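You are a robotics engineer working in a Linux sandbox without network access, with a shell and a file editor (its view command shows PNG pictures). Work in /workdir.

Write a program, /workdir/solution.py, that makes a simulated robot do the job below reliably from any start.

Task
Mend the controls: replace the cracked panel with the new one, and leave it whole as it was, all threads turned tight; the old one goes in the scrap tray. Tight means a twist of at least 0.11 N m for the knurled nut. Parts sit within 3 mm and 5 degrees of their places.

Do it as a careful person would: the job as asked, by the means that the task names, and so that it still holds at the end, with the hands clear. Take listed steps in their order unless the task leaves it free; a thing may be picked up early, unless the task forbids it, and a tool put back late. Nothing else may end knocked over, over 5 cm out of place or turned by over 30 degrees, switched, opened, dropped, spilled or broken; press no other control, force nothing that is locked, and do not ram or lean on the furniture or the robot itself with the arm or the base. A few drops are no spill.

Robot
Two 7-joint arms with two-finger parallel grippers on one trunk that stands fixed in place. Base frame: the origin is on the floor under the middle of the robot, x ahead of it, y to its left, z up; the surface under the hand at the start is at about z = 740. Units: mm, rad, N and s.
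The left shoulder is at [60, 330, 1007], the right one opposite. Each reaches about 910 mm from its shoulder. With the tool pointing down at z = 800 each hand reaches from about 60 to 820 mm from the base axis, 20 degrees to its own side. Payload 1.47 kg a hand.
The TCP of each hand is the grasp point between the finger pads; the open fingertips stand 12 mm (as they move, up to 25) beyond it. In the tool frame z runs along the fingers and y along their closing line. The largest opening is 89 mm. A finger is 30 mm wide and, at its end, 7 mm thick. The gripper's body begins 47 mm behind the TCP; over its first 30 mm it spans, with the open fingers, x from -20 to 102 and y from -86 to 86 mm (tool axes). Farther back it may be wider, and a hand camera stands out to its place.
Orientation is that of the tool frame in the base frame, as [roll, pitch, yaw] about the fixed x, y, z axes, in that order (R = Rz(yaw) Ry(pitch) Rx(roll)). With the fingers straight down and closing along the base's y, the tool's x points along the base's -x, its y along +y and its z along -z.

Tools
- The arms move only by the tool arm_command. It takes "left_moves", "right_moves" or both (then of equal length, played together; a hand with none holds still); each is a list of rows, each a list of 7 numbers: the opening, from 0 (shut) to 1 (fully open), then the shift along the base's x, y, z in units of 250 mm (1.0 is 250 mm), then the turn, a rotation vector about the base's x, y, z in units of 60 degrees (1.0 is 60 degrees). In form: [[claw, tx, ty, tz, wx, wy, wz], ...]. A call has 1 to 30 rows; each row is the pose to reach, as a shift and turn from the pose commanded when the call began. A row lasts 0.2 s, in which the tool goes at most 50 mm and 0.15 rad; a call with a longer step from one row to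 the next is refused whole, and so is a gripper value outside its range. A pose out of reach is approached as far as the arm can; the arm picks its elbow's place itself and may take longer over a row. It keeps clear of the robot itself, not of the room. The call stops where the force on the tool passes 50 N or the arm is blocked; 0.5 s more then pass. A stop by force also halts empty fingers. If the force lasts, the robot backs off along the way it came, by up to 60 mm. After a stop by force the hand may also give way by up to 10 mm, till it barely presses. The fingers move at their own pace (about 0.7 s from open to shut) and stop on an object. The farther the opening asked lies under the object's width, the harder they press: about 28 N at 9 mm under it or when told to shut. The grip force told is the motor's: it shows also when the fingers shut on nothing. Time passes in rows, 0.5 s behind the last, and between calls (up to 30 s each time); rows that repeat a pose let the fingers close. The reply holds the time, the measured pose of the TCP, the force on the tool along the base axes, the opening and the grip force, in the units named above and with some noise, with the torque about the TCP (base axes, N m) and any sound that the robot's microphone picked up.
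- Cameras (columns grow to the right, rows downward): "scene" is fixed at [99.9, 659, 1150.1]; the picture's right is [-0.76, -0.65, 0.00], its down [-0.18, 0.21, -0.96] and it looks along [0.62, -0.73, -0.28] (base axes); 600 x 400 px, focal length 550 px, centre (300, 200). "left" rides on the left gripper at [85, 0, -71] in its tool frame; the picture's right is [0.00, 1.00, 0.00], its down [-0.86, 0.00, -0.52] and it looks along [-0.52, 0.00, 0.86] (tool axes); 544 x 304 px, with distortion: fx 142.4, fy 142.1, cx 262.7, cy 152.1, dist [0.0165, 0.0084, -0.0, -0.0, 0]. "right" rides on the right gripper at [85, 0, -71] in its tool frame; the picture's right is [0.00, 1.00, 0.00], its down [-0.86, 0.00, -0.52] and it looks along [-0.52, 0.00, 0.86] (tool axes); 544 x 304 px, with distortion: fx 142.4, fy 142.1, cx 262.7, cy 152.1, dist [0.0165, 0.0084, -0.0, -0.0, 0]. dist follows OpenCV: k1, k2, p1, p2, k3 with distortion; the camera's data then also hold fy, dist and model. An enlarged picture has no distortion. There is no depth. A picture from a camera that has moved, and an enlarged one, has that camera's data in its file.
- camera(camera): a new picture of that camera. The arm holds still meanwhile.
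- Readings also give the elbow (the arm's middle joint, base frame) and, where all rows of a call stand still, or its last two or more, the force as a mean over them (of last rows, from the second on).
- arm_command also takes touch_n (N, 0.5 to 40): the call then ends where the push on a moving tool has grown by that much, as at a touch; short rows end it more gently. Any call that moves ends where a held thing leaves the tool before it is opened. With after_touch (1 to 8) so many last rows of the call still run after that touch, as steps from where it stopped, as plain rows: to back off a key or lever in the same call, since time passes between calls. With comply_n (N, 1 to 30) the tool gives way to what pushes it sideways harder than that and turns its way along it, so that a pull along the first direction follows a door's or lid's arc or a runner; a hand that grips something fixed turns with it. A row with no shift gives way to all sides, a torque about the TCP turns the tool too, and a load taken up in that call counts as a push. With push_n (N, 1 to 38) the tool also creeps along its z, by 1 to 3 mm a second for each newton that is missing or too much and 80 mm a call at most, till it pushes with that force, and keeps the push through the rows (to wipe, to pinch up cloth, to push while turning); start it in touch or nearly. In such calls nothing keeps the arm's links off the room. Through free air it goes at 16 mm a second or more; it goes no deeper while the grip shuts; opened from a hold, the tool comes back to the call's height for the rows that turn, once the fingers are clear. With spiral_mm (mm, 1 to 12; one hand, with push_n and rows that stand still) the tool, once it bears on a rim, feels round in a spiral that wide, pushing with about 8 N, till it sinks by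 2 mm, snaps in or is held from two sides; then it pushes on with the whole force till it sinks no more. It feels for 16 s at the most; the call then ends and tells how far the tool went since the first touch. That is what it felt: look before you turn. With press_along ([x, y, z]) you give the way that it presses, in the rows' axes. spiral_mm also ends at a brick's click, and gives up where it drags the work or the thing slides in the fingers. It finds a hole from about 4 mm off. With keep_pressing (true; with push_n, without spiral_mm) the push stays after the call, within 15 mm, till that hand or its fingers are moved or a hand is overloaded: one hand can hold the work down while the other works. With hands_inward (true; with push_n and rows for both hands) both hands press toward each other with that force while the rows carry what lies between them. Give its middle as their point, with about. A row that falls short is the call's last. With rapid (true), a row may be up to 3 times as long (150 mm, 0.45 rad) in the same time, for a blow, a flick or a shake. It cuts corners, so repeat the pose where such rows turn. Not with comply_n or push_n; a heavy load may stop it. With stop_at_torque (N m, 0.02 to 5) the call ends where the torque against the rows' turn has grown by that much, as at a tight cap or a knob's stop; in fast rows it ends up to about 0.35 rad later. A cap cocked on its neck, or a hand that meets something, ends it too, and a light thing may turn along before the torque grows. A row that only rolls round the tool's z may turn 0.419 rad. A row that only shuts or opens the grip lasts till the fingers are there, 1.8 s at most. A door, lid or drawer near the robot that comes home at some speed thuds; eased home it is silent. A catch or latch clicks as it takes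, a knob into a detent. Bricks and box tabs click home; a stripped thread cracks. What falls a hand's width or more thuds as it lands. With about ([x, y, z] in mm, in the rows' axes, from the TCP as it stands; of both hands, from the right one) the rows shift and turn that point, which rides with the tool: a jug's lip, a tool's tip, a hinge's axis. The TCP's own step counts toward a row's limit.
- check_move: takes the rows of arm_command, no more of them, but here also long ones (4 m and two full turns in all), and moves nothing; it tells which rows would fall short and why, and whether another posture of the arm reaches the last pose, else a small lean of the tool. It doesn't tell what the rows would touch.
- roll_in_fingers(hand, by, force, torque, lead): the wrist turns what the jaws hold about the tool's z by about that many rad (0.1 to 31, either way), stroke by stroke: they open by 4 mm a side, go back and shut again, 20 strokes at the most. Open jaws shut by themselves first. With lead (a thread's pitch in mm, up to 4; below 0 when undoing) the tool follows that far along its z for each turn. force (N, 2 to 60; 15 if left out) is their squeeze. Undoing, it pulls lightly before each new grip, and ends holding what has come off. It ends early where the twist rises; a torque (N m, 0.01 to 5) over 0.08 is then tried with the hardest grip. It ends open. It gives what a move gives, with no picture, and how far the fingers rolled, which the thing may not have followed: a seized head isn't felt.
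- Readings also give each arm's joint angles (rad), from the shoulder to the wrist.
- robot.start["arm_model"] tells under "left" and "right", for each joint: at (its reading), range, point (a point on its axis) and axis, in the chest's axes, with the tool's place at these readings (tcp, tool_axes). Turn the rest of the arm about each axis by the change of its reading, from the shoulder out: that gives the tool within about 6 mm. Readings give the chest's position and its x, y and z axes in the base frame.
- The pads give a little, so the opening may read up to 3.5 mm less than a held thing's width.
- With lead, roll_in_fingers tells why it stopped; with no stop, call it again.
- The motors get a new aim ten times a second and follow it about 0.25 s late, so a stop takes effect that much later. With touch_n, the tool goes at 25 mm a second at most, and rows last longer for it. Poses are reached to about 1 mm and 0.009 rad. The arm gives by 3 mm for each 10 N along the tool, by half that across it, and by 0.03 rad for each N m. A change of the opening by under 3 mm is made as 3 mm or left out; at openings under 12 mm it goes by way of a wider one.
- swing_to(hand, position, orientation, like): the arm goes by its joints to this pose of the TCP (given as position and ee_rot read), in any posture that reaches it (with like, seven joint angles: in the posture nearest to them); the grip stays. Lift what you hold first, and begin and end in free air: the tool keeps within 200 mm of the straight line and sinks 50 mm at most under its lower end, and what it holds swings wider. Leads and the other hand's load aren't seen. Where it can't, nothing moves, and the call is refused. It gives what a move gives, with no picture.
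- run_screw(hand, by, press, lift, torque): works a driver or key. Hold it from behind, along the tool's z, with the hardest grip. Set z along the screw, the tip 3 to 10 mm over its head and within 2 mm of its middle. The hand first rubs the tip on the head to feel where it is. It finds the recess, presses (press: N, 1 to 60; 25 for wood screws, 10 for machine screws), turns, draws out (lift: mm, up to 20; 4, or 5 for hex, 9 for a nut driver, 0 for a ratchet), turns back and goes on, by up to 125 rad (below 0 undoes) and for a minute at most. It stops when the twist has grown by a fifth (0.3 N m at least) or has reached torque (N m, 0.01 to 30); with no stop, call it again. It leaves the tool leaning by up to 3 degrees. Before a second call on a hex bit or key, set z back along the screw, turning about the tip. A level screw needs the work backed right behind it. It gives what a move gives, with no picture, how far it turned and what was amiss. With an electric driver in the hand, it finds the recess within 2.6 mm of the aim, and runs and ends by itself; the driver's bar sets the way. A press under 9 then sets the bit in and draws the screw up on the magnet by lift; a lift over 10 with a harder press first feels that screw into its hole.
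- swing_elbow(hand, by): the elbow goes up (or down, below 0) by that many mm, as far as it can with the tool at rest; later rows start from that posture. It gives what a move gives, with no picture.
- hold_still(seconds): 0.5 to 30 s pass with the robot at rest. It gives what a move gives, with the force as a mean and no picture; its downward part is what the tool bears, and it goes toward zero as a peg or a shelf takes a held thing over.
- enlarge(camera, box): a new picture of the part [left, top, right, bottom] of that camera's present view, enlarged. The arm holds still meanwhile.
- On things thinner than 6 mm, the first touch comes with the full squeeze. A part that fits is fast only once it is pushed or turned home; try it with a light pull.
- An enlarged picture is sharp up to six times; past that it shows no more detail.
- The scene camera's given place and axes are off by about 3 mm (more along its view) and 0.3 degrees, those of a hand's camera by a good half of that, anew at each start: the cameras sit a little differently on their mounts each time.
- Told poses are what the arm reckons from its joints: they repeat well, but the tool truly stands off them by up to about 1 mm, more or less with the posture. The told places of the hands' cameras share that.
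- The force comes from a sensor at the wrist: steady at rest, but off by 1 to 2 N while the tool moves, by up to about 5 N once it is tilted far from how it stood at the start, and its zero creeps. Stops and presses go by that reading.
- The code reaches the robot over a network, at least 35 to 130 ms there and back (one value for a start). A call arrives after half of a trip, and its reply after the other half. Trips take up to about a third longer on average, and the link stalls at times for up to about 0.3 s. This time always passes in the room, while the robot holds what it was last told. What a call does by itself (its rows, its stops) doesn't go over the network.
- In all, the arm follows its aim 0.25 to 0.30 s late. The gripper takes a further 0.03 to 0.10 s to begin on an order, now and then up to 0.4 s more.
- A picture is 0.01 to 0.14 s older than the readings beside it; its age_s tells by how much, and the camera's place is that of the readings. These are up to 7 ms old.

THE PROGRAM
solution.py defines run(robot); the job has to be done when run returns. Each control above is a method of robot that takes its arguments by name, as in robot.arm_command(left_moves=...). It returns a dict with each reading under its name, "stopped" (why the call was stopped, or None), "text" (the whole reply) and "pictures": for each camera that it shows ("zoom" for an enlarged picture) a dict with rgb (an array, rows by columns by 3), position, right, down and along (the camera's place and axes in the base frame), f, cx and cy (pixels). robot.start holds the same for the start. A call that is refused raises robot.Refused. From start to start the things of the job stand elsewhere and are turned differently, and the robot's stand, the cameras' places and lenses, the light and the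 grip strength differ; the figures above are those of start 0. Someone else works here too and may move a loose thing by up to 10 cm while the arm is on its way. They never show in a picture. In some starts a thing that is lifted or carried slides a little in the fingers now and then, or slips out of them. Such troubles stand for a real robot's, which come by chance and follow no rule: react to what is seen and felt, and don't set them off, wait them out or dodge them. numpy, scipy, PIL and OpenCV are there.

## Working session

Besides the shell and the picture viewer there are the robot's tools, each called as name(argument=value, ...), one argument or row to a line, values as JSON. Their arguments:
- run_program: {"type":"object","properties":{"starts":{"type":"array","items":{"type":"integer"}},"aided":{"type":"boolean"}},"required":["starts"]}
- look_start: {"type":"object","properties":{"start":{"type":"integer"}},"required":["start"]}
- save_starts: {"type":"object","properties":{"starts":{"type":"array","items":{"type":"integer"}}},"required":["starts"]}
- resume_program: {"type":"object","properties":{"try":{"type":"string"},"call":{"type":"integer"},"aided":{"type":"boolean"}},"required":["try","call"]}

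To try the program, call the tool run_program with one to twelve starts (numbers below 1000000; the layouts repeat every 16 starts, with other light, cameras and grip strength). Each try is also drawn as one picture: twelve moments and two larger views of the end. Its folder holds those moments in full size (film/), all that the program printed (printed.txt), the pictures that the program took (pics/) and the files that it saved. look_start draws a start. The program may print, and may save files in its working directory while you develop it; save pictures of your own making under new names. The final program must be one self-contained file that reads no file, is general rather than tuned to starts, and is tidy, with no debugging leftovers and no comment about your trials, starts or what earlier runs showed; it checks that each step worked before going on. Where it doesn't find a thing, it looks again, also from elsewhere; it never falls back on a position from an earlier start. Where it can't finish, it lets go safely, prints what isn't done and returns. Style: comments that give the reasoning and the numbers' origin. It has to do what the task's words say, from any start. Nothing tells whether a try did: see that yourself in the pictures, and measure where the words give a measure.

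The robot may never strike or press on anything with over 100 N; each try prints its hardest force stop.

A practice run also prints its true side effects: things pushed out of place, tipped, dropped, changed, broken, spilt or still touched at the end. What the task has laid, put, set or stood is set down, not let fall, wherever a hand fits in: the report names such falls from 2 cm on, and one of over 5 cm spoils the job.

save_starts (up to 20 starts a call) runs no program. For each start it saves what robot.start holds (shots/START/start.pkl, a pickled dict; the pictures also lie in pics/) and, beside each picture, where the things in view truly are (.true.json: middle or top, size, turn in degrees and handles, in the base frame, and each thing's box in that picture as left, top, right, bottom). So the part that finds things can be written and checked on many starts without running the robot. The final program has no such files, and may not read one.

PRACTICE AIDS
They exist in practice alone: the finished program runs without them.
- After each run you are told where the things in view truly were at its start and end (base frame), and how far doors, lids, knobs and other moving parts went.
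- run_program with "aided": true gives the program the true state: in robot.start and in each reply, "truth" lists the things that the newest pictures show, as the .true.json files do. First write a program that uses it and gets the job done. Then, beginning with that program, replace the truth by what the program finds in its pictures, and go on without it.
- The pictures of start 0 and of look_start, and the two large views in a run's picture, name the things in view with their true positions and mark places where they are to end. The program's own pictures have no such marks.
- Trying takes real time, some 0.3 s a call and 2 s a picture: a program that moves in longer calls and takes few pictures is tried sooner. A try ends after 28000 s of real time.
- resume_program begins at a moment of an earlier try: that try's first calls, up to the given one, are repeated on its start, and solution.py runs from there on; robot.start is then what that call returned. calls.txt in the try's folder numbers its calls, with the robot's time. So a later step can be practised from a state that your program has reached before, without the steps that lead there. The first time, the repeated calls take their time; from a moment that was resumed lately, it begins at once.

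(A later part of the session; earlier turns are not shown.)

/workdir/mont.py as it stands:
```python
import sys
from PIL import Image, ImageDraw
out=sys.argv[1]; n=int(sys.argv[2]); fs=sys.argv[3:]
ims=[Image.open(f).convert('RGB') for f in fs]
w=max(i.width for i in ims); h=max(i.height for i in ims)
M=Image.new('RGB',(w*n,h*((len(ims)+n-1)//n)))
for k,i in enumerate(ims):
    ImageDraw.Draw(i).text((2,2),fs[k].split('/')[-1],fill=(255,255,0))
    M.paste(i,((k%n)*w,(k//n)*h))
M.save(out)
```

run_program(
  starts=[1,4,5,6,9,12,14,15],
  aided=true,
)

```text
start 1: the program ran to its end; ended at 27 s after 20 calls; force stops 0; side effects: none; picture: runs/011_start1/film.png
truly, at the start (base frame, mm): new panel middle [590.0, -62.0, 754.0], turned -1.0 degrees; knurled nut middle [571.0, 150.0, 791.0], turned -90.0 degrees; switch tip middle [571.0, 150.0, 806.0], turned -90.0 degrees; knurled nut middle [578.0, 101.0, 791.0], turned -90.0 degrees; black knob middle [578.0, 101.0, 805.0], turned -90.0 degrees; knurled nut middle [587.0, 42.0, 791.0], turned -90.0 degrees; black knob middle [587.0, 42.0, 805.0], turned -90.0 degrees; cracked panel middle [579.0, 95.0, 784.0], turned -82.0 degrees; scrap tray top [643.0, -185.0, 744.0], turned -90.0 degrees; panel rest middle [590.0, -62.0, 745.0], turned -1.0 degrees; guitar body middle [672.0, 181.0, 774.0], turned -90.0 degrees; scrap tray middle [643.0, -185.0, 752.0], turned -90.0 degrees
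truly, at the end (base frame, mm): new panel middle [590.0, -62.0, 754.0], turned -1.0 degrees; knurled nut middle [571.0, 150.0, 791.0], turned -90.0 degrees; switch tip middle [571.0, 150.0, 806.0], turned -90.0 degrees; knurled nut middle [578.0, 101.0, 791.0], turned -90.0 degrees; black knob middle [578.0, 101.0, 805.0], turned -90.0 degrees; knurled nut middle [587.0, 42.0, 791.0], turned -90.0 degrees; black knob middle [587.0, 42.0, 805.0], turned -90.0 degrees; cracked panel middle [579.0, 95.0, 784.0], turned -82.0 degrees; scrap tray top [643.0, -185.0, 744.0], turned -90.0 degrees; panel rest middle [590.0, -62.0, 745.0], turned -1.0 degrees; scrap tray middle [643.0, -185.0, 752.0], turned -90.0 degrees; guitar body middle [672.0, 181.0, 774.0], turned -90.0 degrees; control panel leaflet middle [941.0, 73.0, 873.0], turned -93.0 degrees
park           t=2.7 p=[ 299.3 -500.7 1049.8] cmd=[ 300. -500. 1050.] yaw=-20.1 tilt=[3.11 2.69] f=[-0.4 -0.3 -0.4] tq=[ 0.03 -0.05 -0.01] gap=88.7 gf=0.0 q7=-2.817 stop= []
survey         t=5.5 p=[ 539.1   30.6 1000.8] cmd=[ 540.   30. 1000.] yaw=-0.1 tilt=[0.   0.41] f=[-0.1  0.  -0.1] tq=[ 0.01 -0.01  0.01] gap=88.7 gf=0.0 q7=-2.62 stop= []
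view           t=8.0 p=[582.2  71.5 920.7] cmd=[582.5  71.5 920. ] yaw=7.8 tilt=[-2.04  0.13] f=[ 0.  -0.1 -0.4] tq=[0.01 0.   0.  ] gap=88.7 gf=0.1 q7=-2.602 stop= []
view           t=9.4 p=[582.3  71.7 850.4] cmd=[582.5  71.5 850. ] yaw=7.8 tilt=[-2.04  0.13] f=[0.1 0.1 0.2] tq=[-0.01  0.01  0.01] gap=88.7 gf=0.1 q7=-2.628 stop= []
view           t=12.9 p=[582.1  71.2 850.2] cmd=[582.5  71.5 850. ] yaw=97.9 tilt=[ 0.15 -4.02] f=[0.2 0.  0. ] tq=[0.01 0.03 0.01] gap=88.7 gf=0.1 q7=-1.159 stop= []
view           t=16.3 p=[582.4  71.6 849.9] cmd=[582.5  71.5 850. ] yaw=-172.2 tilt=[-0.08  0.59] f=[-0.2  0.2  0.2] tq=[-0.03 -0.03  0.01] gap=88.7 gf=0.1 q7=0.279 stop= []
view           t=17.8 p=[582.6  71.3 920.3] cmd=[582.5  71.5 920. ] yaw=-172.2 tilt=[-0.08  0.59] f=[ 0.  -0.1  0. ] tq=[ 0.02  0.01 -0.01] gap=88.7 gf=0.0 q7=0.321 stop= []
view           t=21.2 p=[582.7  71.3 849.6] cmd=[582.5  71.5 850. ] yaw=-82.0 tilt=[-1.58 -0.22] f=[-0.2  0.1  0.4] tq=[ 0.   -0.03  0.  ] gap=88.7 gf=0.0 q7=1.719 stop= []
new            t=26.8 p=[529.7 -41.2 900. ] cmd=[530. -42. 900.] yaw=170.3 tilt=[-3.84  1.26] f=[-0.3 -0.1  0.2] tq=[ 0.02 -0.05  0.  ] gap=88.7 gf=0.0 q7=0.248 stop= []

start 4: the program ran to its end; ended at 26 s after 20 calls; force stops 0; side effects: none; picture: runs/011_start4/film.png
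truly, at the start (base frame, mm): new panel middle [604.0, -27.0, 754.0], turned -13.0 degrees; knurled nut middle [621.0, 200.0, 791.0], turned -90.0 degrees; switch tip middle [621.0, 200.0, 806.0], turned -90.0 degrees; knurled nut middle [628.0, 151.0, 791.0], turned -90.0 degrees; black knob middle [628.0, 151.0, 805.0], turned -90.0 degrees; knurled nut middle [637.0, 92.0, 791.0], turned -90.0 degrees; black knob middle [637.0, 92.0, 805.0], turned -90.0 degrees; cracked panel middle [629.0, 145.0, 784.0], turned -82.0 degrees; scrap tray top [693.0, -135.0, 744.0], turned -90.0 degrees; panel rest middle [604.0, -27.0, 745.0], turned -13.0 degrees; scrap tray middle [693.0, -135.0, 752.0], turned -90.0 degrees
truly, at the end (base frame, mm): new panel middle [604.0, -27.0, 754.0], turned -13.0 degrees; knurled nut middle [621.0, 200.0, 791.0], turned -90.0 degrees; switch tip middle [621.0, 200.0, 806.0], turned -90.0 degrees; knurled nut middle [628.0, 151.0, 791.0], turned -90.0 degrees; black knob middle [628.0, 151.0, 805.0], turned -90.0 degrees; knurled nut middle [637.0, 92.0, 791.0], turned -90.0 degrees; black knob middle [637.0, 92.0, 805.0], turned -90.0 degrees; cracked panel middle [629.0, 145.0, 784.0], turned -82.0 degrees; scrap tray top [693.0, -135.0, 744.0], turned -90.0 degrees; panel rest middle [604.0, -27.0, 745.0], turned -13.0 degrees; scrap tray middle [693.0, -135.0, 752.0], turned -90.0 degrees; guitar body middle [722.0, 231.0, 774.0], turned -90.0 degrees
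park           t=3.6 p=[ 300.2 -499.1 1049.8] cmd=[ 300. -500. 1050.] yaw=-19.8 tilt=[ 3.56 -1.91] f=[ 0.1  0.  -0.2] tq=[0.01 0.01 0.  ] gap=88.7 gf=0.0 q7=-2.873 stop= []
survey         t=5.9 p=[ 540.2   29.5 1000.6] cmd=[ 540.   30. 1000.] yaw=0.0 tilt=[-0.    1.59] f=[ 0.1 -1.1  0.4] tq=[ 0.15  0.   -0.01] gap=88.7 gf=0.0 q7=-2.248 stop= []
view           t=7.8 p=[632.8 121.3 919.7] cmd=[632.5 121.5 920. ] yaw=7.8 tilt=[ 2.2  -1.31] f=[ 0.  -0.3  0. ] tq=[0.04 0.   0.  ] gap=88.7 gf=0.0 q7=-2.293 stop= []
view           t=9.3 p=[632.8 122.  850.1] cmd=[632.5 121.5 850. ] yaw=7.8 tilt=[ 2.2  -1.31] f=[-0.1 -0.3 -0.2] tq=[ 0.05 -0.01  0.  ] gap=88.7 gf=0.1 q7=-2.253 stop= []
view           t=12.8 p=[633.1 121.6 850.2] cmd=[632.5 121.5 850. ] yaw=97.9 tilt=[-0.86  1.9 ] f=[ 0.4 -0.1  0. ] tq=[0.01 0.06 0.  ] gap=88.7 gf=0.1 q7=-0.714 stop= []
view           t=16.4 p=[632.8 121.7 849.9] cmd=[632.5 121.5 850. ] yaw=-172.1 tilt=[-2.06  0.31] f=[ 0.  -0.5  0.3] tq=[0.07 0.   0.  ] gap=88.7 gf=0.0 q7=0.845 stop= []
view           t=17.9 p=[632.9 121.8 920.2] cmd=[632.5 121.5 920. ] yaw=-172.1 tilt=[-2.06  0.31] f=[ 0.  -0.7 -0.2] tq=[0.11 0.   0.  ] gap=88.7 gf=0.0 q7=0.812 stop= []
view           t=21.4 p=[632.6 121.4 850. ] cmd=[632.5 121.5 850. ] yaw=-82.0 tilt=[-3.42 -1.49] f=[-0.1 -0.2  0.3] tq=[ 0.03 -0.02  0.  ] gap=88.7 gf=0.1 q7=2.41 stop= []
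new            t=26.3 p=[544.1  -6.7 900.2] cmd=[544.  -7. 900.] yaw=170.1 tilt=[-2.34  4.06] f=[0.1 0.1 0. ] tq=[0.   0.01 0.01] gap=88.7 gf=0.2 q7=0.904 stop= []

start 5: the program ran to its end; ended at 28 s after 20 calls; force stops 0; side effects: none; picture: runs/011_start5/film.png
truly, at the start (base frame, mm): new panel middle [720.0, -21.0, 754.0], turned -11.0 degrees; knurled nut middle [621.0, 201.0, 791.0], turned -90.0 degrees; switch tip middle [621.0, 201.0, 806.0], turned -90.0 degrees; knurled nut middle [628.0, 151.0, 791.0], turned -90.0 degrees; black knob middle [628.0, 151.0, 805.0], turned -90.0 degrees; knurled nut middle [636.0, 92.0, 791.0], turned -90.0 degrees; black knob middle [636.0, 92.0, 805.0], turned -90.0 degrees; cracked panel middle [629.0, 145.0, 784.0], turned -82.0 degrees; scrap tray top [693.0, -135.0, 744.0], turned -90.0 degrees; scrap tray middle [693.0, -135.0, 752.0], turned -90.0 degrees; guitar body middle [722.0, 232.0, 774.0], turned -90.0 degrees
truly, at the end (base frame, mm): new panel middle [720.0, -21.0, 754.0], turned -11.0 degrees; knurled nut middle [621.0, 201.0, 791.0], turned -90.0 degrees; switch tip middle [621.0, 201.0, 806.0], turned -90.0 degrees; knurled nut middle [628.0, 151.0, 791.0], turned -90.0 degrees; black knob middle [628.0, 151.0, 805.0], turned -90.0 degrees; knurled nut middle [636.0, 92.0, 791.0], turned -90.0 degrees; black knob middle [636.0, 92.0, 805.0], turned -90.0 degrees; cracked panel middle [629.0, 145.0, 784.0], turned -82.0 degrees; scrap tray top [693.0, -135.0, 744.0], turned -90.0 degrees; panel rest middle [720.0, -21.0, 745.0], turned -11.0 degrees; scrap tray middle [693.0, -135.0, 752.0], turned -90.0 degrees; guitar body middle [722.0, 232.0, 774.0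], turned -90.0 degrees; control panel leaflet middle [977.0, 156.0, 873.0], turned -90.0 degrees
park           t=3.4 p=[ 300.4 -498.8 1050.1] cmd=[ 300. -500. 1050.] yaw=-19.9 tilt=[3.1 2.7] f=[-0.1  0.5  0.1] tq=[-0.07 -0.01  0.01] gap=88.7 gf=0.0 q7=-2.609 stop= []
survey         t=6.0 p=[ 539.8   30.4 1001. ] cmd=[ 540.   30. 1000.] yaw=0.1 tilt=[ 0.   -0.59] f=[ 0.2  0.1 -0.3] tq=[ 0.    0.03 -0.01] gap=88.7 gf=0.1 q7=-2.621 stop= []
view           t=8.8 p=[631.6 121.3 920.1] cmd=[632.  121.5 920. ] yaw=8.1 tilt=[-2.2   1.29] f=[-0.2  0.   0.2] tq=[ 0.   -0.03  0.  ] gap=88.7 gf=0.0 q7=-2.724 stop= []
view           t=10.4 p=[631.6 121.1 850. ] cmd=[632.  121.5 850. ] yaw=8.1 tilt=[-2.2   1.29] f=[ 0.1 -0.1  0.3] tq=[ 0.01  0.02 -0.01] gap=88.7 gf=0.1 q7=-2.749 stop= []
view           t=13.9 p=[631.6 121.4 850.2] cmd=[632.  121.5 850. ] yaw=97.9 tilt=[ 0.01 -3.03] f=[0.  0.  0.2] tq=[ 0.   -0.01 -0.01] gap=88.7 gf=0.0 q7=-1.309 stop= []
view           t=17.5 p=[632.3 120.9 850.4] cmd=[632.  121.5 850. ] yaw=-172.0 tilt=[ 0.06 -0.4 ] f=[-0.1 -0.1  0.2] tq=[ 0.02 -0.01  0.  ] gap=88.7 gf=0.1 q7=0.14 stop= []
view           t=19.0 p=[631.5 121.3 920.7] cmd=[632.  121.5 920. ] yaw=-172.1 tilt=[ 0.22 -1.58] f=[-0.1  0.2 -0.3] tq=[-0.04 -0.01  0.  ] gap=88.7 gf=0.1 q7=0.187 stop= []
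view           t=22.5 p=[632.1 121.1 850.3] cmd=[632.  121.5 850. ] yaw=-82.2 tilt=[-1.31 -2.2 ] f=[-0.4  0.2  0. ] tq=[-0.03 -0.05 -0.01] gap=88.7 gf=0.0 q7=1.607 stop= []
new            t=27.5 p=[659.7  -0.8 900. ] cmd=[660.  -1. 900.] yaw=170.0 tilt=[-4.3  4.4] f=[-0.1 -0.3 -0.6] tq=[ 0.04 -0.02  0.  ] gap=88.7 gf=0.0 q7=0.115 stop= []

start 6: the program ran to its end; ended at 26 s after 20 calls; force stops 0; side effects: none; picture: runs/011_start6/film.png
truly, at the start (base frame, mm): new panel middle [487.0, 31.0, 754.0], turned 12.0 degrees; knurled nut middle [521.0, 250.0, 791.0], turned -90.0 degrees; switch tip middle [521.0, 250.0, 806.0], turned -90.0 degrees; knurled nut middle [528.0, 201.0, 791.0], turned -90.0 degrees; black knob middle [528.0, 201.0, 805.0], turned -90.0 degrees; knurled nut middle [537.0, 142.0, 791.0], turned -90.0 degrees; black knob middle [537.0, 142.0, 805.0], turned -90.0 degrees; cracked panel middle [529.0, 195.0, 784.0], turned -82.0 degrees; scrap tray top [593.0, -85.0, 744.0], turned -90.0 degrees; panel rest middle [487.0, 31.0, 745.0], turned 12.0 degrees; guitar body middle [622.0, 281.0, 774.0], turned -90.0 degrees; scrap tray middle [593.0, -85.0, 752.0], turned -90.0 degrees
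truly, at the end (base frame, mm): new panel middle [487.0, 31.0, 754.0], turned 12.0 degrees; knurled nut middle [521.0, 250.0, 791.0], turned -90.0 degrees; switch tip middle [521.0, 250.0, 806.0], turned -90.0 degrees; knurled nut middle [528.0, 201.0, 791.0], turned -90.0 degrees; black knob middle [528.0, 201.0, 805.0], turned -90.0 degrees; knurled nut middle [537.0, 142.0, 791.0], turned -90.0 degrees; black knob middle [537.0, 142.0, 805.0], turned -90.0 degrees; cracked panel middle [529.0, 195.0, 784.0], turned -82.0 degrees; scrap tray top [593.0, -85.0, 744.0], turned -90.0 degrees; panel rest middle [487.0, 31.0, 745.0], turned 12.0 degrees; scrap tray middle [593.0, -85.0, 752.0], turned -90.0 degrees; guitar body middle [622.0, 281.0, 774.0], turned -90.0 degrees
park           t=3.0 p=[ 299.5 -500.7 1049.8] cmd=[ 300. -500. 1050.] yaw=-19.8 tilt=[1.89 5.26] f=[ 0.1 -0.1 -0.6] tq=[ 0.01  0.01 -0.01] gap=88.8 gf=0.0 q7=-2.871 stop= []
survey         t=5.3 p=[539.7  29.6 999.7] cmd=[ 540.   30. 1000.] yaw=0.1 tilt=[-3.    0.59] f=[ 0.1  0.2 -0.3] tq=[-0.04  0.03  0.  ] gap=88.8 gf=0.1 q7=-2.244 stop= []
view           t=7.4 p=[532.  171.2 919.8] cmd=[532.5 171.5 920. ] yaw=8.0 tilt=[1.48 3.84] f=[ 0.   0.2 -0.1] tq=[-0.04  0.01  0.01] gap=88.8 gf=0.0 q7=-2.361 stop= []
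view           t=8.8 p=[531.8 170.9 849.6] cmd=[532.5 171.5 850. ] yaw=8.0 tilt=[-4.04  0.03] f=[-0.3  0.3 -0.3] tq=[-0.04 -0.03 -0.01] gap=88.8 gf=0.0 q7=-2.272 stop= []
view           t=12.3 p=[532.6 171.6 850. ] cmd=[532.5 171.5 850. ] yaw=98.2 tilt=[-1.15 -3.2 ] f=[-0.3  0.3 -0.1] tq=[-0.05 -0.04 -0.01] gap=88.8 gf=0.0 q7=-0.859 stop= []
view           t=15.7 p=[532.1 171.2 849.8] cmd=[532.5 171.5 850. ] yaw=-171.9 tilt=[ 2.2 -1.3] f=[ 0.   0.3 -0.3] tq=[-0.05  0.   -0.01] gap=88.8 gf=0.1 q7=0.705 stop= []
view           t=17.2 p=[532.  171.6 919.7] cmd=[532.5 171.5 920. ] yaw=-171.9 tilt=[ 2.49 -3.28] f=[-0.3  0.3 -0.2] tq=[-0.06 -0.04 -0.01] gap=88.8 gf=0.2 q7=0.618 stop= []
view           t=20.6 p=[532.  171.1 849.9] cmd=[532.5 171.5 850. ] yaw=-82.0 tilt=[-0.01  3.03] f=[-0.1  0.3  0.3] tq=[-0.04 -0.01 -0.01] gap=88.8 gf=0.1 q7=2.274 stop= []
new            t=25.5 p=[426.7  50.1 900.2] cmd=[427.  51. 900.] yaw=170.0 tilt=[ 3.84 -1.28] f=[-0.4  0.2  0. ] tq=[-0.03 -0.05 -0.02] gap=88.8 gf=0.0 q7=0.719 stop= []

start 9: the program ran to its end; ended at 26 s after 20 calls; force stops 0; side effects: none; picture: runs/011_start9/film.png
truly, at the start (base frame, mm): new panel middle [696.0, -80.0, 754.0], turned 13.0 degrees; knurled nut middle [571.0, 151.0, 791.0], turned -90.0 degrees; switch tip middle [571.0, 151.0, 806.0], turned -90.0 degrees; knurled nut middle [578.0, 101.0, 791.0], turned -90.0 degrees; black knob middle [578.0, 101.0, 805.0], turned -90.0 degrees; black knob middle [586.0, 42.0, 805.0], turned -90.0 degrees; cracked panel middle [579.0, 95.0, 784.0], turned -82.0 degrees; scrap tray top [643.0, -185.0, 744.0], turned -90.0 degrees; scrap tray middle [643.0, -185.0, 752.0], turned -90.0 degrees; guitar body middle [672.0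, 182.0, 774.0], turned -90.0 degrees; gold pole piece middle [569.0, 502.0, 759.0], turned -90.0 degrees; gold pole piece middle [605.0, 502.0, 759.0], turned -90.0 degrees
truly, at the end (base frame, mm): new panel middle [696.0, -80.0, 754.0], turned 13.0 degrees; knurled nut middle [571.0, 151.0, 791.0], turned -90.0 degrees; switch tip middle [571.0, 151.0, 806.0], turned -90.0 degrees; knurled nut middle [578.0, 101.0, 791.0], turned -90.0 degrees; black knob middle [578.0, 101.0, 805.0], turned -90.0 degrees; knurled nut middle [586.0, 42.0, 791.0], turned -90.0 degrees; black knob middle [586.0, 42.0, 805.0], turned -90.0 degrees; cracked panel middle [579.0, 95.0, 784.0], turned -82.0 degrees; scrap tray top [643.0, -185.0, 744.0], turned -90.0 degrees; panel rest middle [696.0, -80.0, 745.0], turned 13.0 degrees; scrap tray middle [643.0, -185.0, 752.0], turned -90.0 degrees; guitar body middle [672.0, 182.0, 774.0], turned -90.0 degrees; control panel leaflet middle [940.0, 118.0, 873.0], turned -91.0 degrees
park           t=3.2 p=[ 300.3 -500.3 1049.7] cmd=[ 300. -500. 1050.] yaw=-19.9 tilt=[1.22 3.38] f=[ 0.   0.  -0.3] tq=[0.01 0.   0.01] gap=88.8 gf=0.2 q7=-2.59 stop= []
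survey         t=5.8 p=[ 539.6   29.9 1000.7] cmd=[ 540.   30. 1000.] yaw=0.1 tilt=[ 0.   -0.41] f=[ 0.1 -0.1  0.3] tq=[0.03 0.01 0.  ] gap=88.8 gf=0.1 q7=-2.621 stop= []
view           t=8.3 p=[581.8  70.8 920.2] cmd=[582.   71.5 920. ] yaw=7.9 tilt=[-2.34  2.29] f=[0.  0.1 0.2] tq=[-0.02 -0.01  0.  ] gap=88.8 gf=0.0 q7=-2.604 stop= []
view           t=9.8 p=[581.9  71.4 849.8] cmd=[582.   71.5 850. ] yaw=7.9 tilt=[-2.34  2.29] f=[ 0.2 -0.1  0.1] tq=[ 0.01  0.03 -0.01] gap=88.8 gf=0.0 q7=-2.634 stop= []
view           t=13.2 p=[581.9  71.3 849.9] cmd=[582.   71.5 850. ] yaw=98.0 tilt=[-4.11  3.46] f=[0. 0. 0.] tq=[0.01 0.   0.  ] gap=88.8 gf=0.0 q7=-1.162 stop= []
view           t=16.7 p=[581.7  71.3 850.2] cmd=[582.   71.5 850. ] yaw=-171.9 tilt=[-1.48 -3.84] f=[0. 0. 0.] tq=[0. 0. 0.] gap=88.8 gf=0.1 q7=0.278 stop= []
view           t=18.1 p=[581.6  71.3 920.4] cmd=[582.   71.5 920. ] yaw=-171.9 tilt=[-1.48 -3.84] f=[ 0.2 -0.3  0. ] tq=[0.04 0.02 0.  ] gap=88.8 gf=0.1 q7=0.319 stop= []
view           t=21.6 p=[582.1  70.9 850.1] cmd=[582.   71.5 850. ] yaw=-82.1 tilt=[ 0.68 -1.92] f=[ 0.2 -0.3  0.2] tq=[0.04 0.02 0.  ] gap=88.8 gf=0.1 q7=1.716 stop= []
new            t=26.2 p=[636.5 -59.9 901.8] cmd=[636. -60. 900.] yaw=170.3 tilt=[ 4.01 -0.27] f=[ 0.4 -0.1  0.9] tq=[0.01 0.05 0.  ] gap=88.8 gf=0.1 q7=0.253 stop= []

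start 12: the program ran to its end; ended at 25 s after 20 calls; force stops 0; side effects: none; picture: runs/011_start12/film.png
truly, at the start (base frame, mm): new panel middle [628.0, -125.0, 754.0], turned -13.0 degrees; knurled nut middle [571.0, 101.0, 791.0], turned -90.0 degrees; switch tip middle [571.0, 101.0, 806.0], turned -90.0 degrees; knurled nut middle [578.0, 51.0, 791.0], turned -90.0 degrees; black knob middle [578.0, 51.0, 805.0], turned -90.0 degrees; knurled nut middle [587.0, -8.0, 791.0], turned -90.0 degrees; black knob middle [587.0, -8.0, 805.0], turned -90.0 degrees; cracked panel middle [579.0, 45.0, 784.0], turned -82.0 degrees; scrap tray top [643.0, -235.0, 744.0], turned -90.0 degrees; scrap tray middle [643.0, -235.0, 752.0], turned -90.0 degrees; panel rest middle [628.0, -125.0, 745.0], turned -13.0 degrees; guitar body middle [672.0, 132.0, 774.0], turned -90.0 degrees; gold pole piece middle [569.0, 452.0, 759.0], turned -90.0 degrees; gold pole piece middle [605.0, 452.0, 759.0], turned -90.0 degrees; silver pole piece middle [569.0, 488.0, 759.0], turned -90.0 degrees; gold pole piece middle [641.0, 452.0, 759.0], turned -90.0 degrees
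truly, at the end (base frame, mm): new panel middle [628.0, -125.0, 754.0], turned -13.0 degrees; knurled nut middle [571.0, 101.0, 791.0], turned -90.0 degrees; switch tip middle [571.0, 101.0, 806.0], turned -90.0 degrees; knurled nut middle [578.0, 51.0, 791.0], turned -90.0 degrees; black knob middle [578.0, 51.0, 805.0], turned -90.0 degrees; knurled nut middle [587.0, -8.0, 791.0], turned -90.0 degrees; black knob middle [587.0, -8.0, 805.0], turned -90.0 degrees; cracked panel middle [579.0, 45.0, 784.0], turned -82.0 degrees; scrap tray top [643.0, -235.0, 744.0], turned -90.0 degrees; panel rest middle [628.0, -125.0, 745.0], turned -13.0 degrees; scrap tray middle [643.0, -235.0, 752.0], turned -90.0 degrees; guitar body middle [672.0, 132.0, 774.0], turned -90.0 degrees
park           t=2.8 p=[ 299.3 -500.3 1049.8] cmd=[ 300. -500. 1050.] yaw=-20.0 tilt=[-2.42 -0.81] f=[ 0.3  0.3 -0.1] tq=[-0.04  0.04  0.  ] gap=88.8 gf=0.1 q7=-2.59 stop= []
survey         t=4.5 p=[ 540.4   30.1 1000.3] cmd=[ 540.   30. 1000.] yaw=0.1 tilt=[-2.    1.59] f=[-0.1  0.   0.2] tq=[ 0.   -0.01  0.  ] gap=88.8 gf=0.0 q7=-2.62 stop= []
view           t=6.3 p=[582.2  20.9 920.1] cmd=[582.5  21.5 920. ] yaw=8.0 tilt=[-0.36  2.57] f=[ 0.1 -0.1  0.1] tq=[ 0.01  0.01 -0.01] gap=88.8 gf=0.1 q7=-2.524 stop= []
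view           t=7.8 p=[581.8  21.2 849.7] cmd=[582.5  21.5 850. ] yaw=8.0 tilt=[-0.36  2.57] f=[ 0.  -0.1 -0.2] tq=[0.01 0.01 0.  ] gap=88.8 gf=0.2 q7=-2.548 stop= []
view           t=11.4 p=[582.   21.3 849.3] cmd=[582.5  21.5 850. ] yaw=97.9 tilt=[-1.17 -3.19] f=[ 0.1  0.1 -0.3] tq=[-0.02  0.02 -0.01] gap=88.8 gf=0.2 q7=-1.089 stop= []
view           t=14.9 p=[582.2  21.1 850.1] cmd=[582.5  21.5 850. ] yaw=-172.2 tilt=[ 0.22 -1.58] f=[0.  0.  0.2] tq=[0. 0. 0.] gap=88.8 gf=0.0 q7=0.351 stop= []
view           t=16.6 p=[582.   21.3 920.3] cmd=[582.5  21.5 920. ] yaw=-172.2 tilt=[ 0.49 -3.56] f=[ 0.1  0.  -0.1] tq=[0.   0.01 0.  ] gap=88.8 gf=0.0 q7=0.384 stop= []
view           t=20.1 p=[582.2  21.7 850.2] cmd=[582.5  21.5 850. ] yaw=-82.1 tilt=[-1.3 -2.2] f=[ 0.  -0.1  0.1] tq=[0.01 0.01 0.  ] gap=88.8 gf=0.1 q7=1.812 stop= []
new            t=24.9 p=[ 568.  -105.3  900.2] cmd=[ 568. -105.  900.] yaw=170.0 tilt=[ 2.68 -2.09] f=[ 0.2 -0.1  0.3] tq=[ 0.    0.02 -0.01] gap=88.8 gf=0.1 q7=0.307 stop= []

start 14: the program ran to its end; ended at 25 s after 20 calls; force stops 0; side effects: none; picture: runs/011_start14/film.png
truly, at the start (base frame, mm): new panel middle [551.0, -67.0, 754.0], turned -7.0 degrees; knurled nut middle [521.0, 150.0, 791.0], turned -90.0 degrees; switch tip middle [521.0, 150.0, 806.0], turned -90.0 degrees; knurled nut middle [528.0, 101.0, 791.0], turned -90.0 degrees; black knob middle [528.0, 101.0, 805.0], turned -90.0 degrees; knurled nut middle [537.0, 42.0, 791.0], turned -90.0 degrees; black knob middle [537.0, 42.0, 805.0], turned -90.0 degrees; cracked panel middle [529.0, 95.0, 784.0], turned -82.0 degrees; scrap tray top [593.0, -185.0, 744.0], turned -90.0 degrees; guitar body middle [622.0, 181.0, 774.0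], turned -90.0 degrees; panel rest middle [551.0, -67.0, 745.0], turned -7.0 degrees; scrap tray middle [593.0, -185.0, 752.0], turned -90.0 degrees; gold pole piece middle [519.0, 502.0, 759.0], turned -90.0 degrees; gold pole piece middle [555.0, 502.0, 759.0], turned -90.0 degrees; gold pole piece middle [591.0, 502.0, 759.0], turned -90.0 degrees; silver pole piece middle [519.0, 538.0, 759.0], turned -90.0 degrees
truly, at the end (base frame, mm): new panel middle [551.0, -67.0, 754.0], turned -7.0 degrees; knurled nut middle [521.0, 150.0, 791.0], turned -90.0 degrees; switch tip middle [521.0, 150.0, 806.0], turned -90.0 degrees; knurled nut middle [528.0, 101.0, 791.0], turned -90.0 degrees; black knob middle [528.0, 101.0, 805.0], turned -90.0 degrees; knurled nut middle [537.0, 42.0, 791.0], turned -90.0 degrees; black knob middle [537.0, 42.0, 805.0], turned -90.0 degrees; cracked panel middle [529.0, 95.0, 784.0], turned -82.0 degrees; scrap tray top [593.0, -185.0, 744.0], turned -90.0 degrees; panel rest middle [551.0, -67.0, 745.0], turned -7.0 degrees; scrap tray middle [593.0, -185.0, 752.0], turned -90.0 degrees; guitar body middle [622.0, 181.0, 774.0], turned -90.0 degrees; control panel leaflet middle [892.0, 127.0, 873.0], turned -91.0 degrees
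park           t=2.7 p=[ 299.2 -500.8 1049.6] cmd=[ 300. -500. 1050.] yaw=-20.1 tilt=[-1.33  2.18] f=[ 0.1 -0.4  0. ] tq=[0.05 0.   0.  ] gap=88.9 gf=0.0 q7=-2.824 stop= []
survey         t=4.5 p=[540.1  30.2 999.7] cmd=[ 540.   30. 1000.] yaw=-0.0 tilt=[-2.    1.59] f=[ 0.  -0.1  0. ] tq=[ 0.02 -0.01 -0.02] gap=88.9 gf=0.0 q7=-2.639 stop= []
view           t=6.4 p=[532.4  71.7 919.3] cmd=[532.5  71.5 920. ] yaw=7.9 tilt=[-3.46  3.15] f=[0.1 0.  0.2] tq=[0. 0. 0.] gap=88.9 gf=0.0 q7=-2.564 stop= []
view           t=7.9 p=[532.3  71.6 849.9] cmd=[532.5  71.5 850. ] yaw=7.9 tilt=[-2.06  0.31] f=[0.1 0.  0.1] tq=[ 0.    0.01 -0.01] gap=88.9 gf=0.0 q7=-2.602 stop= []
view           t=11.4 p=[532.4  71.3 850. ] cmd=[532.5  71.5 850. ] yaw=98.0 tilt=[ 1.14 -3.88] f=[ 0.2  0.  -0.1] tq=[-0.01  0.03 -0.01] gap=88.9 gf=0.1 q7=-1.119 stop= []
view           t=15.0 p=[532.4  71.1 849.4] cmd=[532.5  71.5 850. ] yaw=-172.1 tilt=[-2.2  1.3] f=[0.3 0.  0.2] tq=[-0.01  0.04 -0.01] gap=88.9 gf=0.1 q7=0.326 stop= []
view           t=16.5 p=[531.9  71.7 920.1] cmd=[532.5  71.5 920. ] yaw=-172.1 tilt=[-2.04  0.13] f=[ 0.3  0.  -0.1] tq=[ 0.    0.03 -0.01] gap=88.9 gf=0.0 q7=0.387 stop= []
view           t=20.0 p=[531.9  71.6 849.7] cmd=[532.5  71.5 850. ] yaw=-82.1 tilt=[-1.58 -0.22] f=[0.3 0.  0.1] tq=[-0.01  0.04  0.  ] gap=88.9 gf=0.0 q7=1.749 stop= []
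new            t=24.8 p=[491.2 -47.2 899.4] cmd=[491. -47. 900.] yaw=170.0 tilt=[0.28 1.57] f=[0.4 0.2 0.1] tq=[-0.02  0.05  0.  ] gap=88.9 gf=0.0 q7=0.286 stop= []

start 15: the program ran to its end; ended at 27 s after 20 calls; force stops 0; side effects: none; picture: runs/011_start15/film.png
truly, at the start (base frame, mm): new panel middle [524.0, -140.0, 754.0], turned 5.0 degrees; knurled nut middle [521.0, 101.0, 791.0], turned -90.0 degrees; switch tip middle [521.0, 101.0, 806.0], turned -90.0 degrees; knurled nut middle [528.0, 51.0, 791.0], turned -90.0 degrees; black knob middle [528.0, 51.0, 805.0], turned -90.0 degrees; knurled nut middle [537.0, -8.0, 791.0], turned -90.0 degrees; black knob middle [537.0, -8.0, 805.0], turned -90.0 degrees; cracked panel middle [529.0, 45.0, 784.0], turned -82.0 degrees; scrap tray top [593.0, -235.0, 744.0], turned -90.0 degrees; panel rest middle [524.0, -140.0, 745.0], turned 5.0 degrees; guitar body middle [622.0, 132.0, 774.0], turned -90.0 degrees; scrap tray middle [593.0, -235.0, 752.0], turned -90.0 degrees; gold pole piece middle [519.0, 452.0, 759.0], turned -90.0 degrees; gold pole piece middle [555.0, 452.0, 759.0], turned -90.0 degrees; gold pole piece middle [591.0, 452.0, 759.0], turned -90.0 degrees; silver pole piece middle [519.0, 488.0, 759.0], turned -90.0 degrees
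truly, at the end (base frame, mm): new panel middle [524.0, -140.0, 754.0], turned 5.0 degrees; knurled nut middle [521.0, 101.0, 791.0], turned -90.0 degrees; switch tip middle [521.0, 101.0, 806.0], turned -90.0 degrees; knurled nut middle [528.0, 51.0, 791.0], turned -90.0 degrees; black knob middle [528.0, 51.0, 805.0], turned -90.0 degrees; knurled nut middle [537.0, -8.0, 791.0], turned -90.0 degrees; black knob middle [537.0, -8.0, 805.0], turned -90.0 degrees; cracked panel middle [529.0, 45.0, 784.0], turned -82.0 degrees; scrap tray top [593.0, -235.0, 744.0], turned -90.0 degrees; panel rest middle [524.0, -140.0, 745.0], turned 5.0 degrees; scrap tray middle [593.0, -235.0, 752.0], turned -90.0 degrees; guitar body middle [622.0, 132.0, 774.0], turned -90.0 degrees; control panel leaflet middle [881.0, -54.0, 873.0], turned -91.0 degrees
park           t=3.4 p=[ 300.9 -499.3 1050. ] cmd=[ 300. -500. 1050.] yaw=-20.0 tilt=[ 1.33 -2.18] f=[0.3 0.2 0.3] tq=[-0.03  0.04 -0.01] gap=88.8 gf=0.1 q7=-2.594 stop= []
survey         t=5.6 p=[ 540.4   30.6 1000.7] cmd=[ 540.   30. 1000.] yaw=-0.0 tilt=[-0.   -0.59] f=[0. 0. 0.] tq=[0.01 0.   0.  ] gap=88.8 gf=0.0 q7=-2.621 stop= []
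view           t=8.2 p=[533.3  21.6 921. ] cmd=[532.5  21.5 920. ] yaw=8.2 tilt=[-2.21  1.29] f=[-0.2  0.1  0.1] tq=[-0.02 -0.02  0.  ] gap=88.8 gf=0.0 q7=-2.466 stop= []
view           t=9.6 p=[533.   21.3 850.2] cmd=[532.5  21.5 850. ] yaw=8.2 tilt=[-2.21  1.29] f=[ 0.1 -0.2 -0.1] tq=[ 0.03  0.02 -0.01] gap=88.8 gf=0.0 q7=-2.489 stop= []
view           t=13.1 p=[532.7  21.1 850.1] cmd=[532.5  21.5 850. ] yaw=98.1 tilt=[-1.58 -0.23] f=[ 0.3 -0.1 -0.2] tq=[ 0.01  0.04 -0.01] gap=88.8 gf=0.1 q7=-1.019 stop= []
view           t=16.6 p=[532.9  20.9 850.2] cmd=[532.5  21.5 850. ] yaw=-172.0 tilt=[ 0.08 -0.59] f=[ 0.3 -0.1  0.1] tq=[0.02 0.04 0.  ] gap=88.8 gf=0.1 q7=0.428 stop= []
view           t=18.0 p=[533.2  21.6 920.5] cmd=[532.5  21.5 920. ] yaw=-172.0 tilt=[ 2.06 -0.31] f=[ 0.2 -0.2  0.2] tq=[0.05 0.03 0.  ] gap=88.8 gf=0.1 q7=0.485 stop= []
view           t=21.5 p=[533.   21.2 849.7] cmd=[532.5  21.5 850. ] yaw=-81.9 tilt=[-1.58 -0.22] f=[ 0.1  0.  -0.1] tq=[ 0.    0.01 -0.01] gap=88.8 gf=0.0 q7=1.873 stop= []
new            t=26.5 p=[ 464.  -120.   900.1] cmd=[ 464. -120.  900.] yaw=170.3 tilt=[-1.7   1.91] f=[ 0.1 -0.2 -0.2] tq=[ 0.04  0.01 -0.01] gap=88.8 gf=0.1 q7=0.442 stop= []
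```

```bash
cd /workdir; ls runs; cut -c1-200 runs/*_start5/printed.txt; ls runs/*_start5/pics
```

```text
002_start0
003_start0
004_start0
005_start0
006_start0
007_start0
008_start0
009_start0
010_start0
011_start1
011_start12
011_start14
011_start15
011_start4
011_start5
011_start6
011_start9
park           t=3.4 p=[ 300.4 -498.8 1050.1] cmd=[ 300. -500. 1050.] yaw=-19.9 tilt=[3.1 2.7] f=[-0.1  0.5  0.1] tq=[-0.07 -0.01  0.01] gap=88.7 gf=0.0 q7=-2.609 stop= []
survey         t=6.0 p=[ 539.8   30.4 1001. ] cmd=[ 540.   30. 1000.] yaw=0.1 tilt=[ 0.   -0.59] f=[ 0.2  0.1 -0.3] tq=[ 0.    0.03 -0.01] gap=88.7 gf=0.1 q7=-2.621 stop= []
view           t=8.8 p=[631.6 121.3 920.1] cmd=[632.  121.5 920. ] yaw=8.1 tilt=[-2.2   1.29] f=[-0.2  0.   0.2] tq=[ 0.   -0.03  0.  ] gap=88.7 gf=0.0 q7=-2.724 stop= []
view           t=10.4 p=[631.6 121.1 850. ] cmd=[632.  121.5 850. ] yaw=8.1 tilt=[-2.2   1.29] f=[ 0.1 -0.1  0.3] tq=[ 0.01  0.02 -0.01] gap=88.7 gf=0.1 q7=-2.749 stop= []
view           t=13.9 p=[631.6 121.4 850.2] cmd=[632.  121.5 850. ] yaw=97.9 tilt=[ 0.01 -3.03] f=[0.  0.  0.2] tq=[ 0.   -0.01 -0.01] gap=88.7 gf=0.0 q7=-1.309 stop= []
view           t=17.5 p=[632.3 120.9 850.4] cmd=[632.  121.5 850. ] yaw=-172.0 tilt=[ 0.06 -0.4 ] f=[-0.1 -0.1  0.2] tq=[ 0.02 -0.01  0.  ] gap=88.7 gf=0.1 q7=0.14 stop= []
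view           t=19.0 p=[631.5 121.3 920.7] cmd=[632.  121.5 920. ] yaw=-172.1 tilt=[ 0.22 -1.58] f=[-0.1  0.2 -0.3] tq=[-0.04 -0.01  0.  ] gap=88.7 gf=0.1 q7=0.187 stop= []
view           t=22.5 p=[632.1 121.1 850.3] cmd=[632.  121.5 850. ] yaw=-82.2 tilt=[-1.31 -2.2 ] f=[-0.4  0.2  0. ] tq=[-0.03 -0.05 -0.01] gap=88.7 gf=0.0 q7=1.607 stop= []
new            t=27.5 p=[659.7  -0.8 900. ] cmd=[660.  -1. 900.] yaw=170.0 tilt=[-4.3  4.4] f=[-0.1 -0.3 -0.6] tq=[ 0.04 -0.02  0.  ] gap=88.7 gf=0.0 q7=0.115 stop= []
000_left.json
000_left.png
000_right.json
000_right.png
000_scene.json
000_scene.png
004_left.json
004_left.png
005_zoom.json
005_zoom.png
007_zoom.json
007_zoom.png
009_zoom.json
009_zoom.png
012_zoom.json
012_zoom.png
014_zoom.json
014_zoom.png
017_zoom.json
017_zoom.png
019_zoom.json
019_zoom.png
023_zoom.json
023_zoom.png
024_left.json
024_left.png
```

```bash
cd /workdir; python3 mont.py tmp/a.png 3 $(ls runs/011_start5/pics/*.png | grep -v 000_ | head -9); python3 mont.py tmp/b.png 3 $(for s in 1 4 6 9 12 14 15; do ls runs/011_start$s/pics/*_left.png | sed -n 2p; done) $(for s in 9 14; do ls runs/011_start$s/pics/*_zoom.png | tail -1; done)
```

```text
(no output)
```

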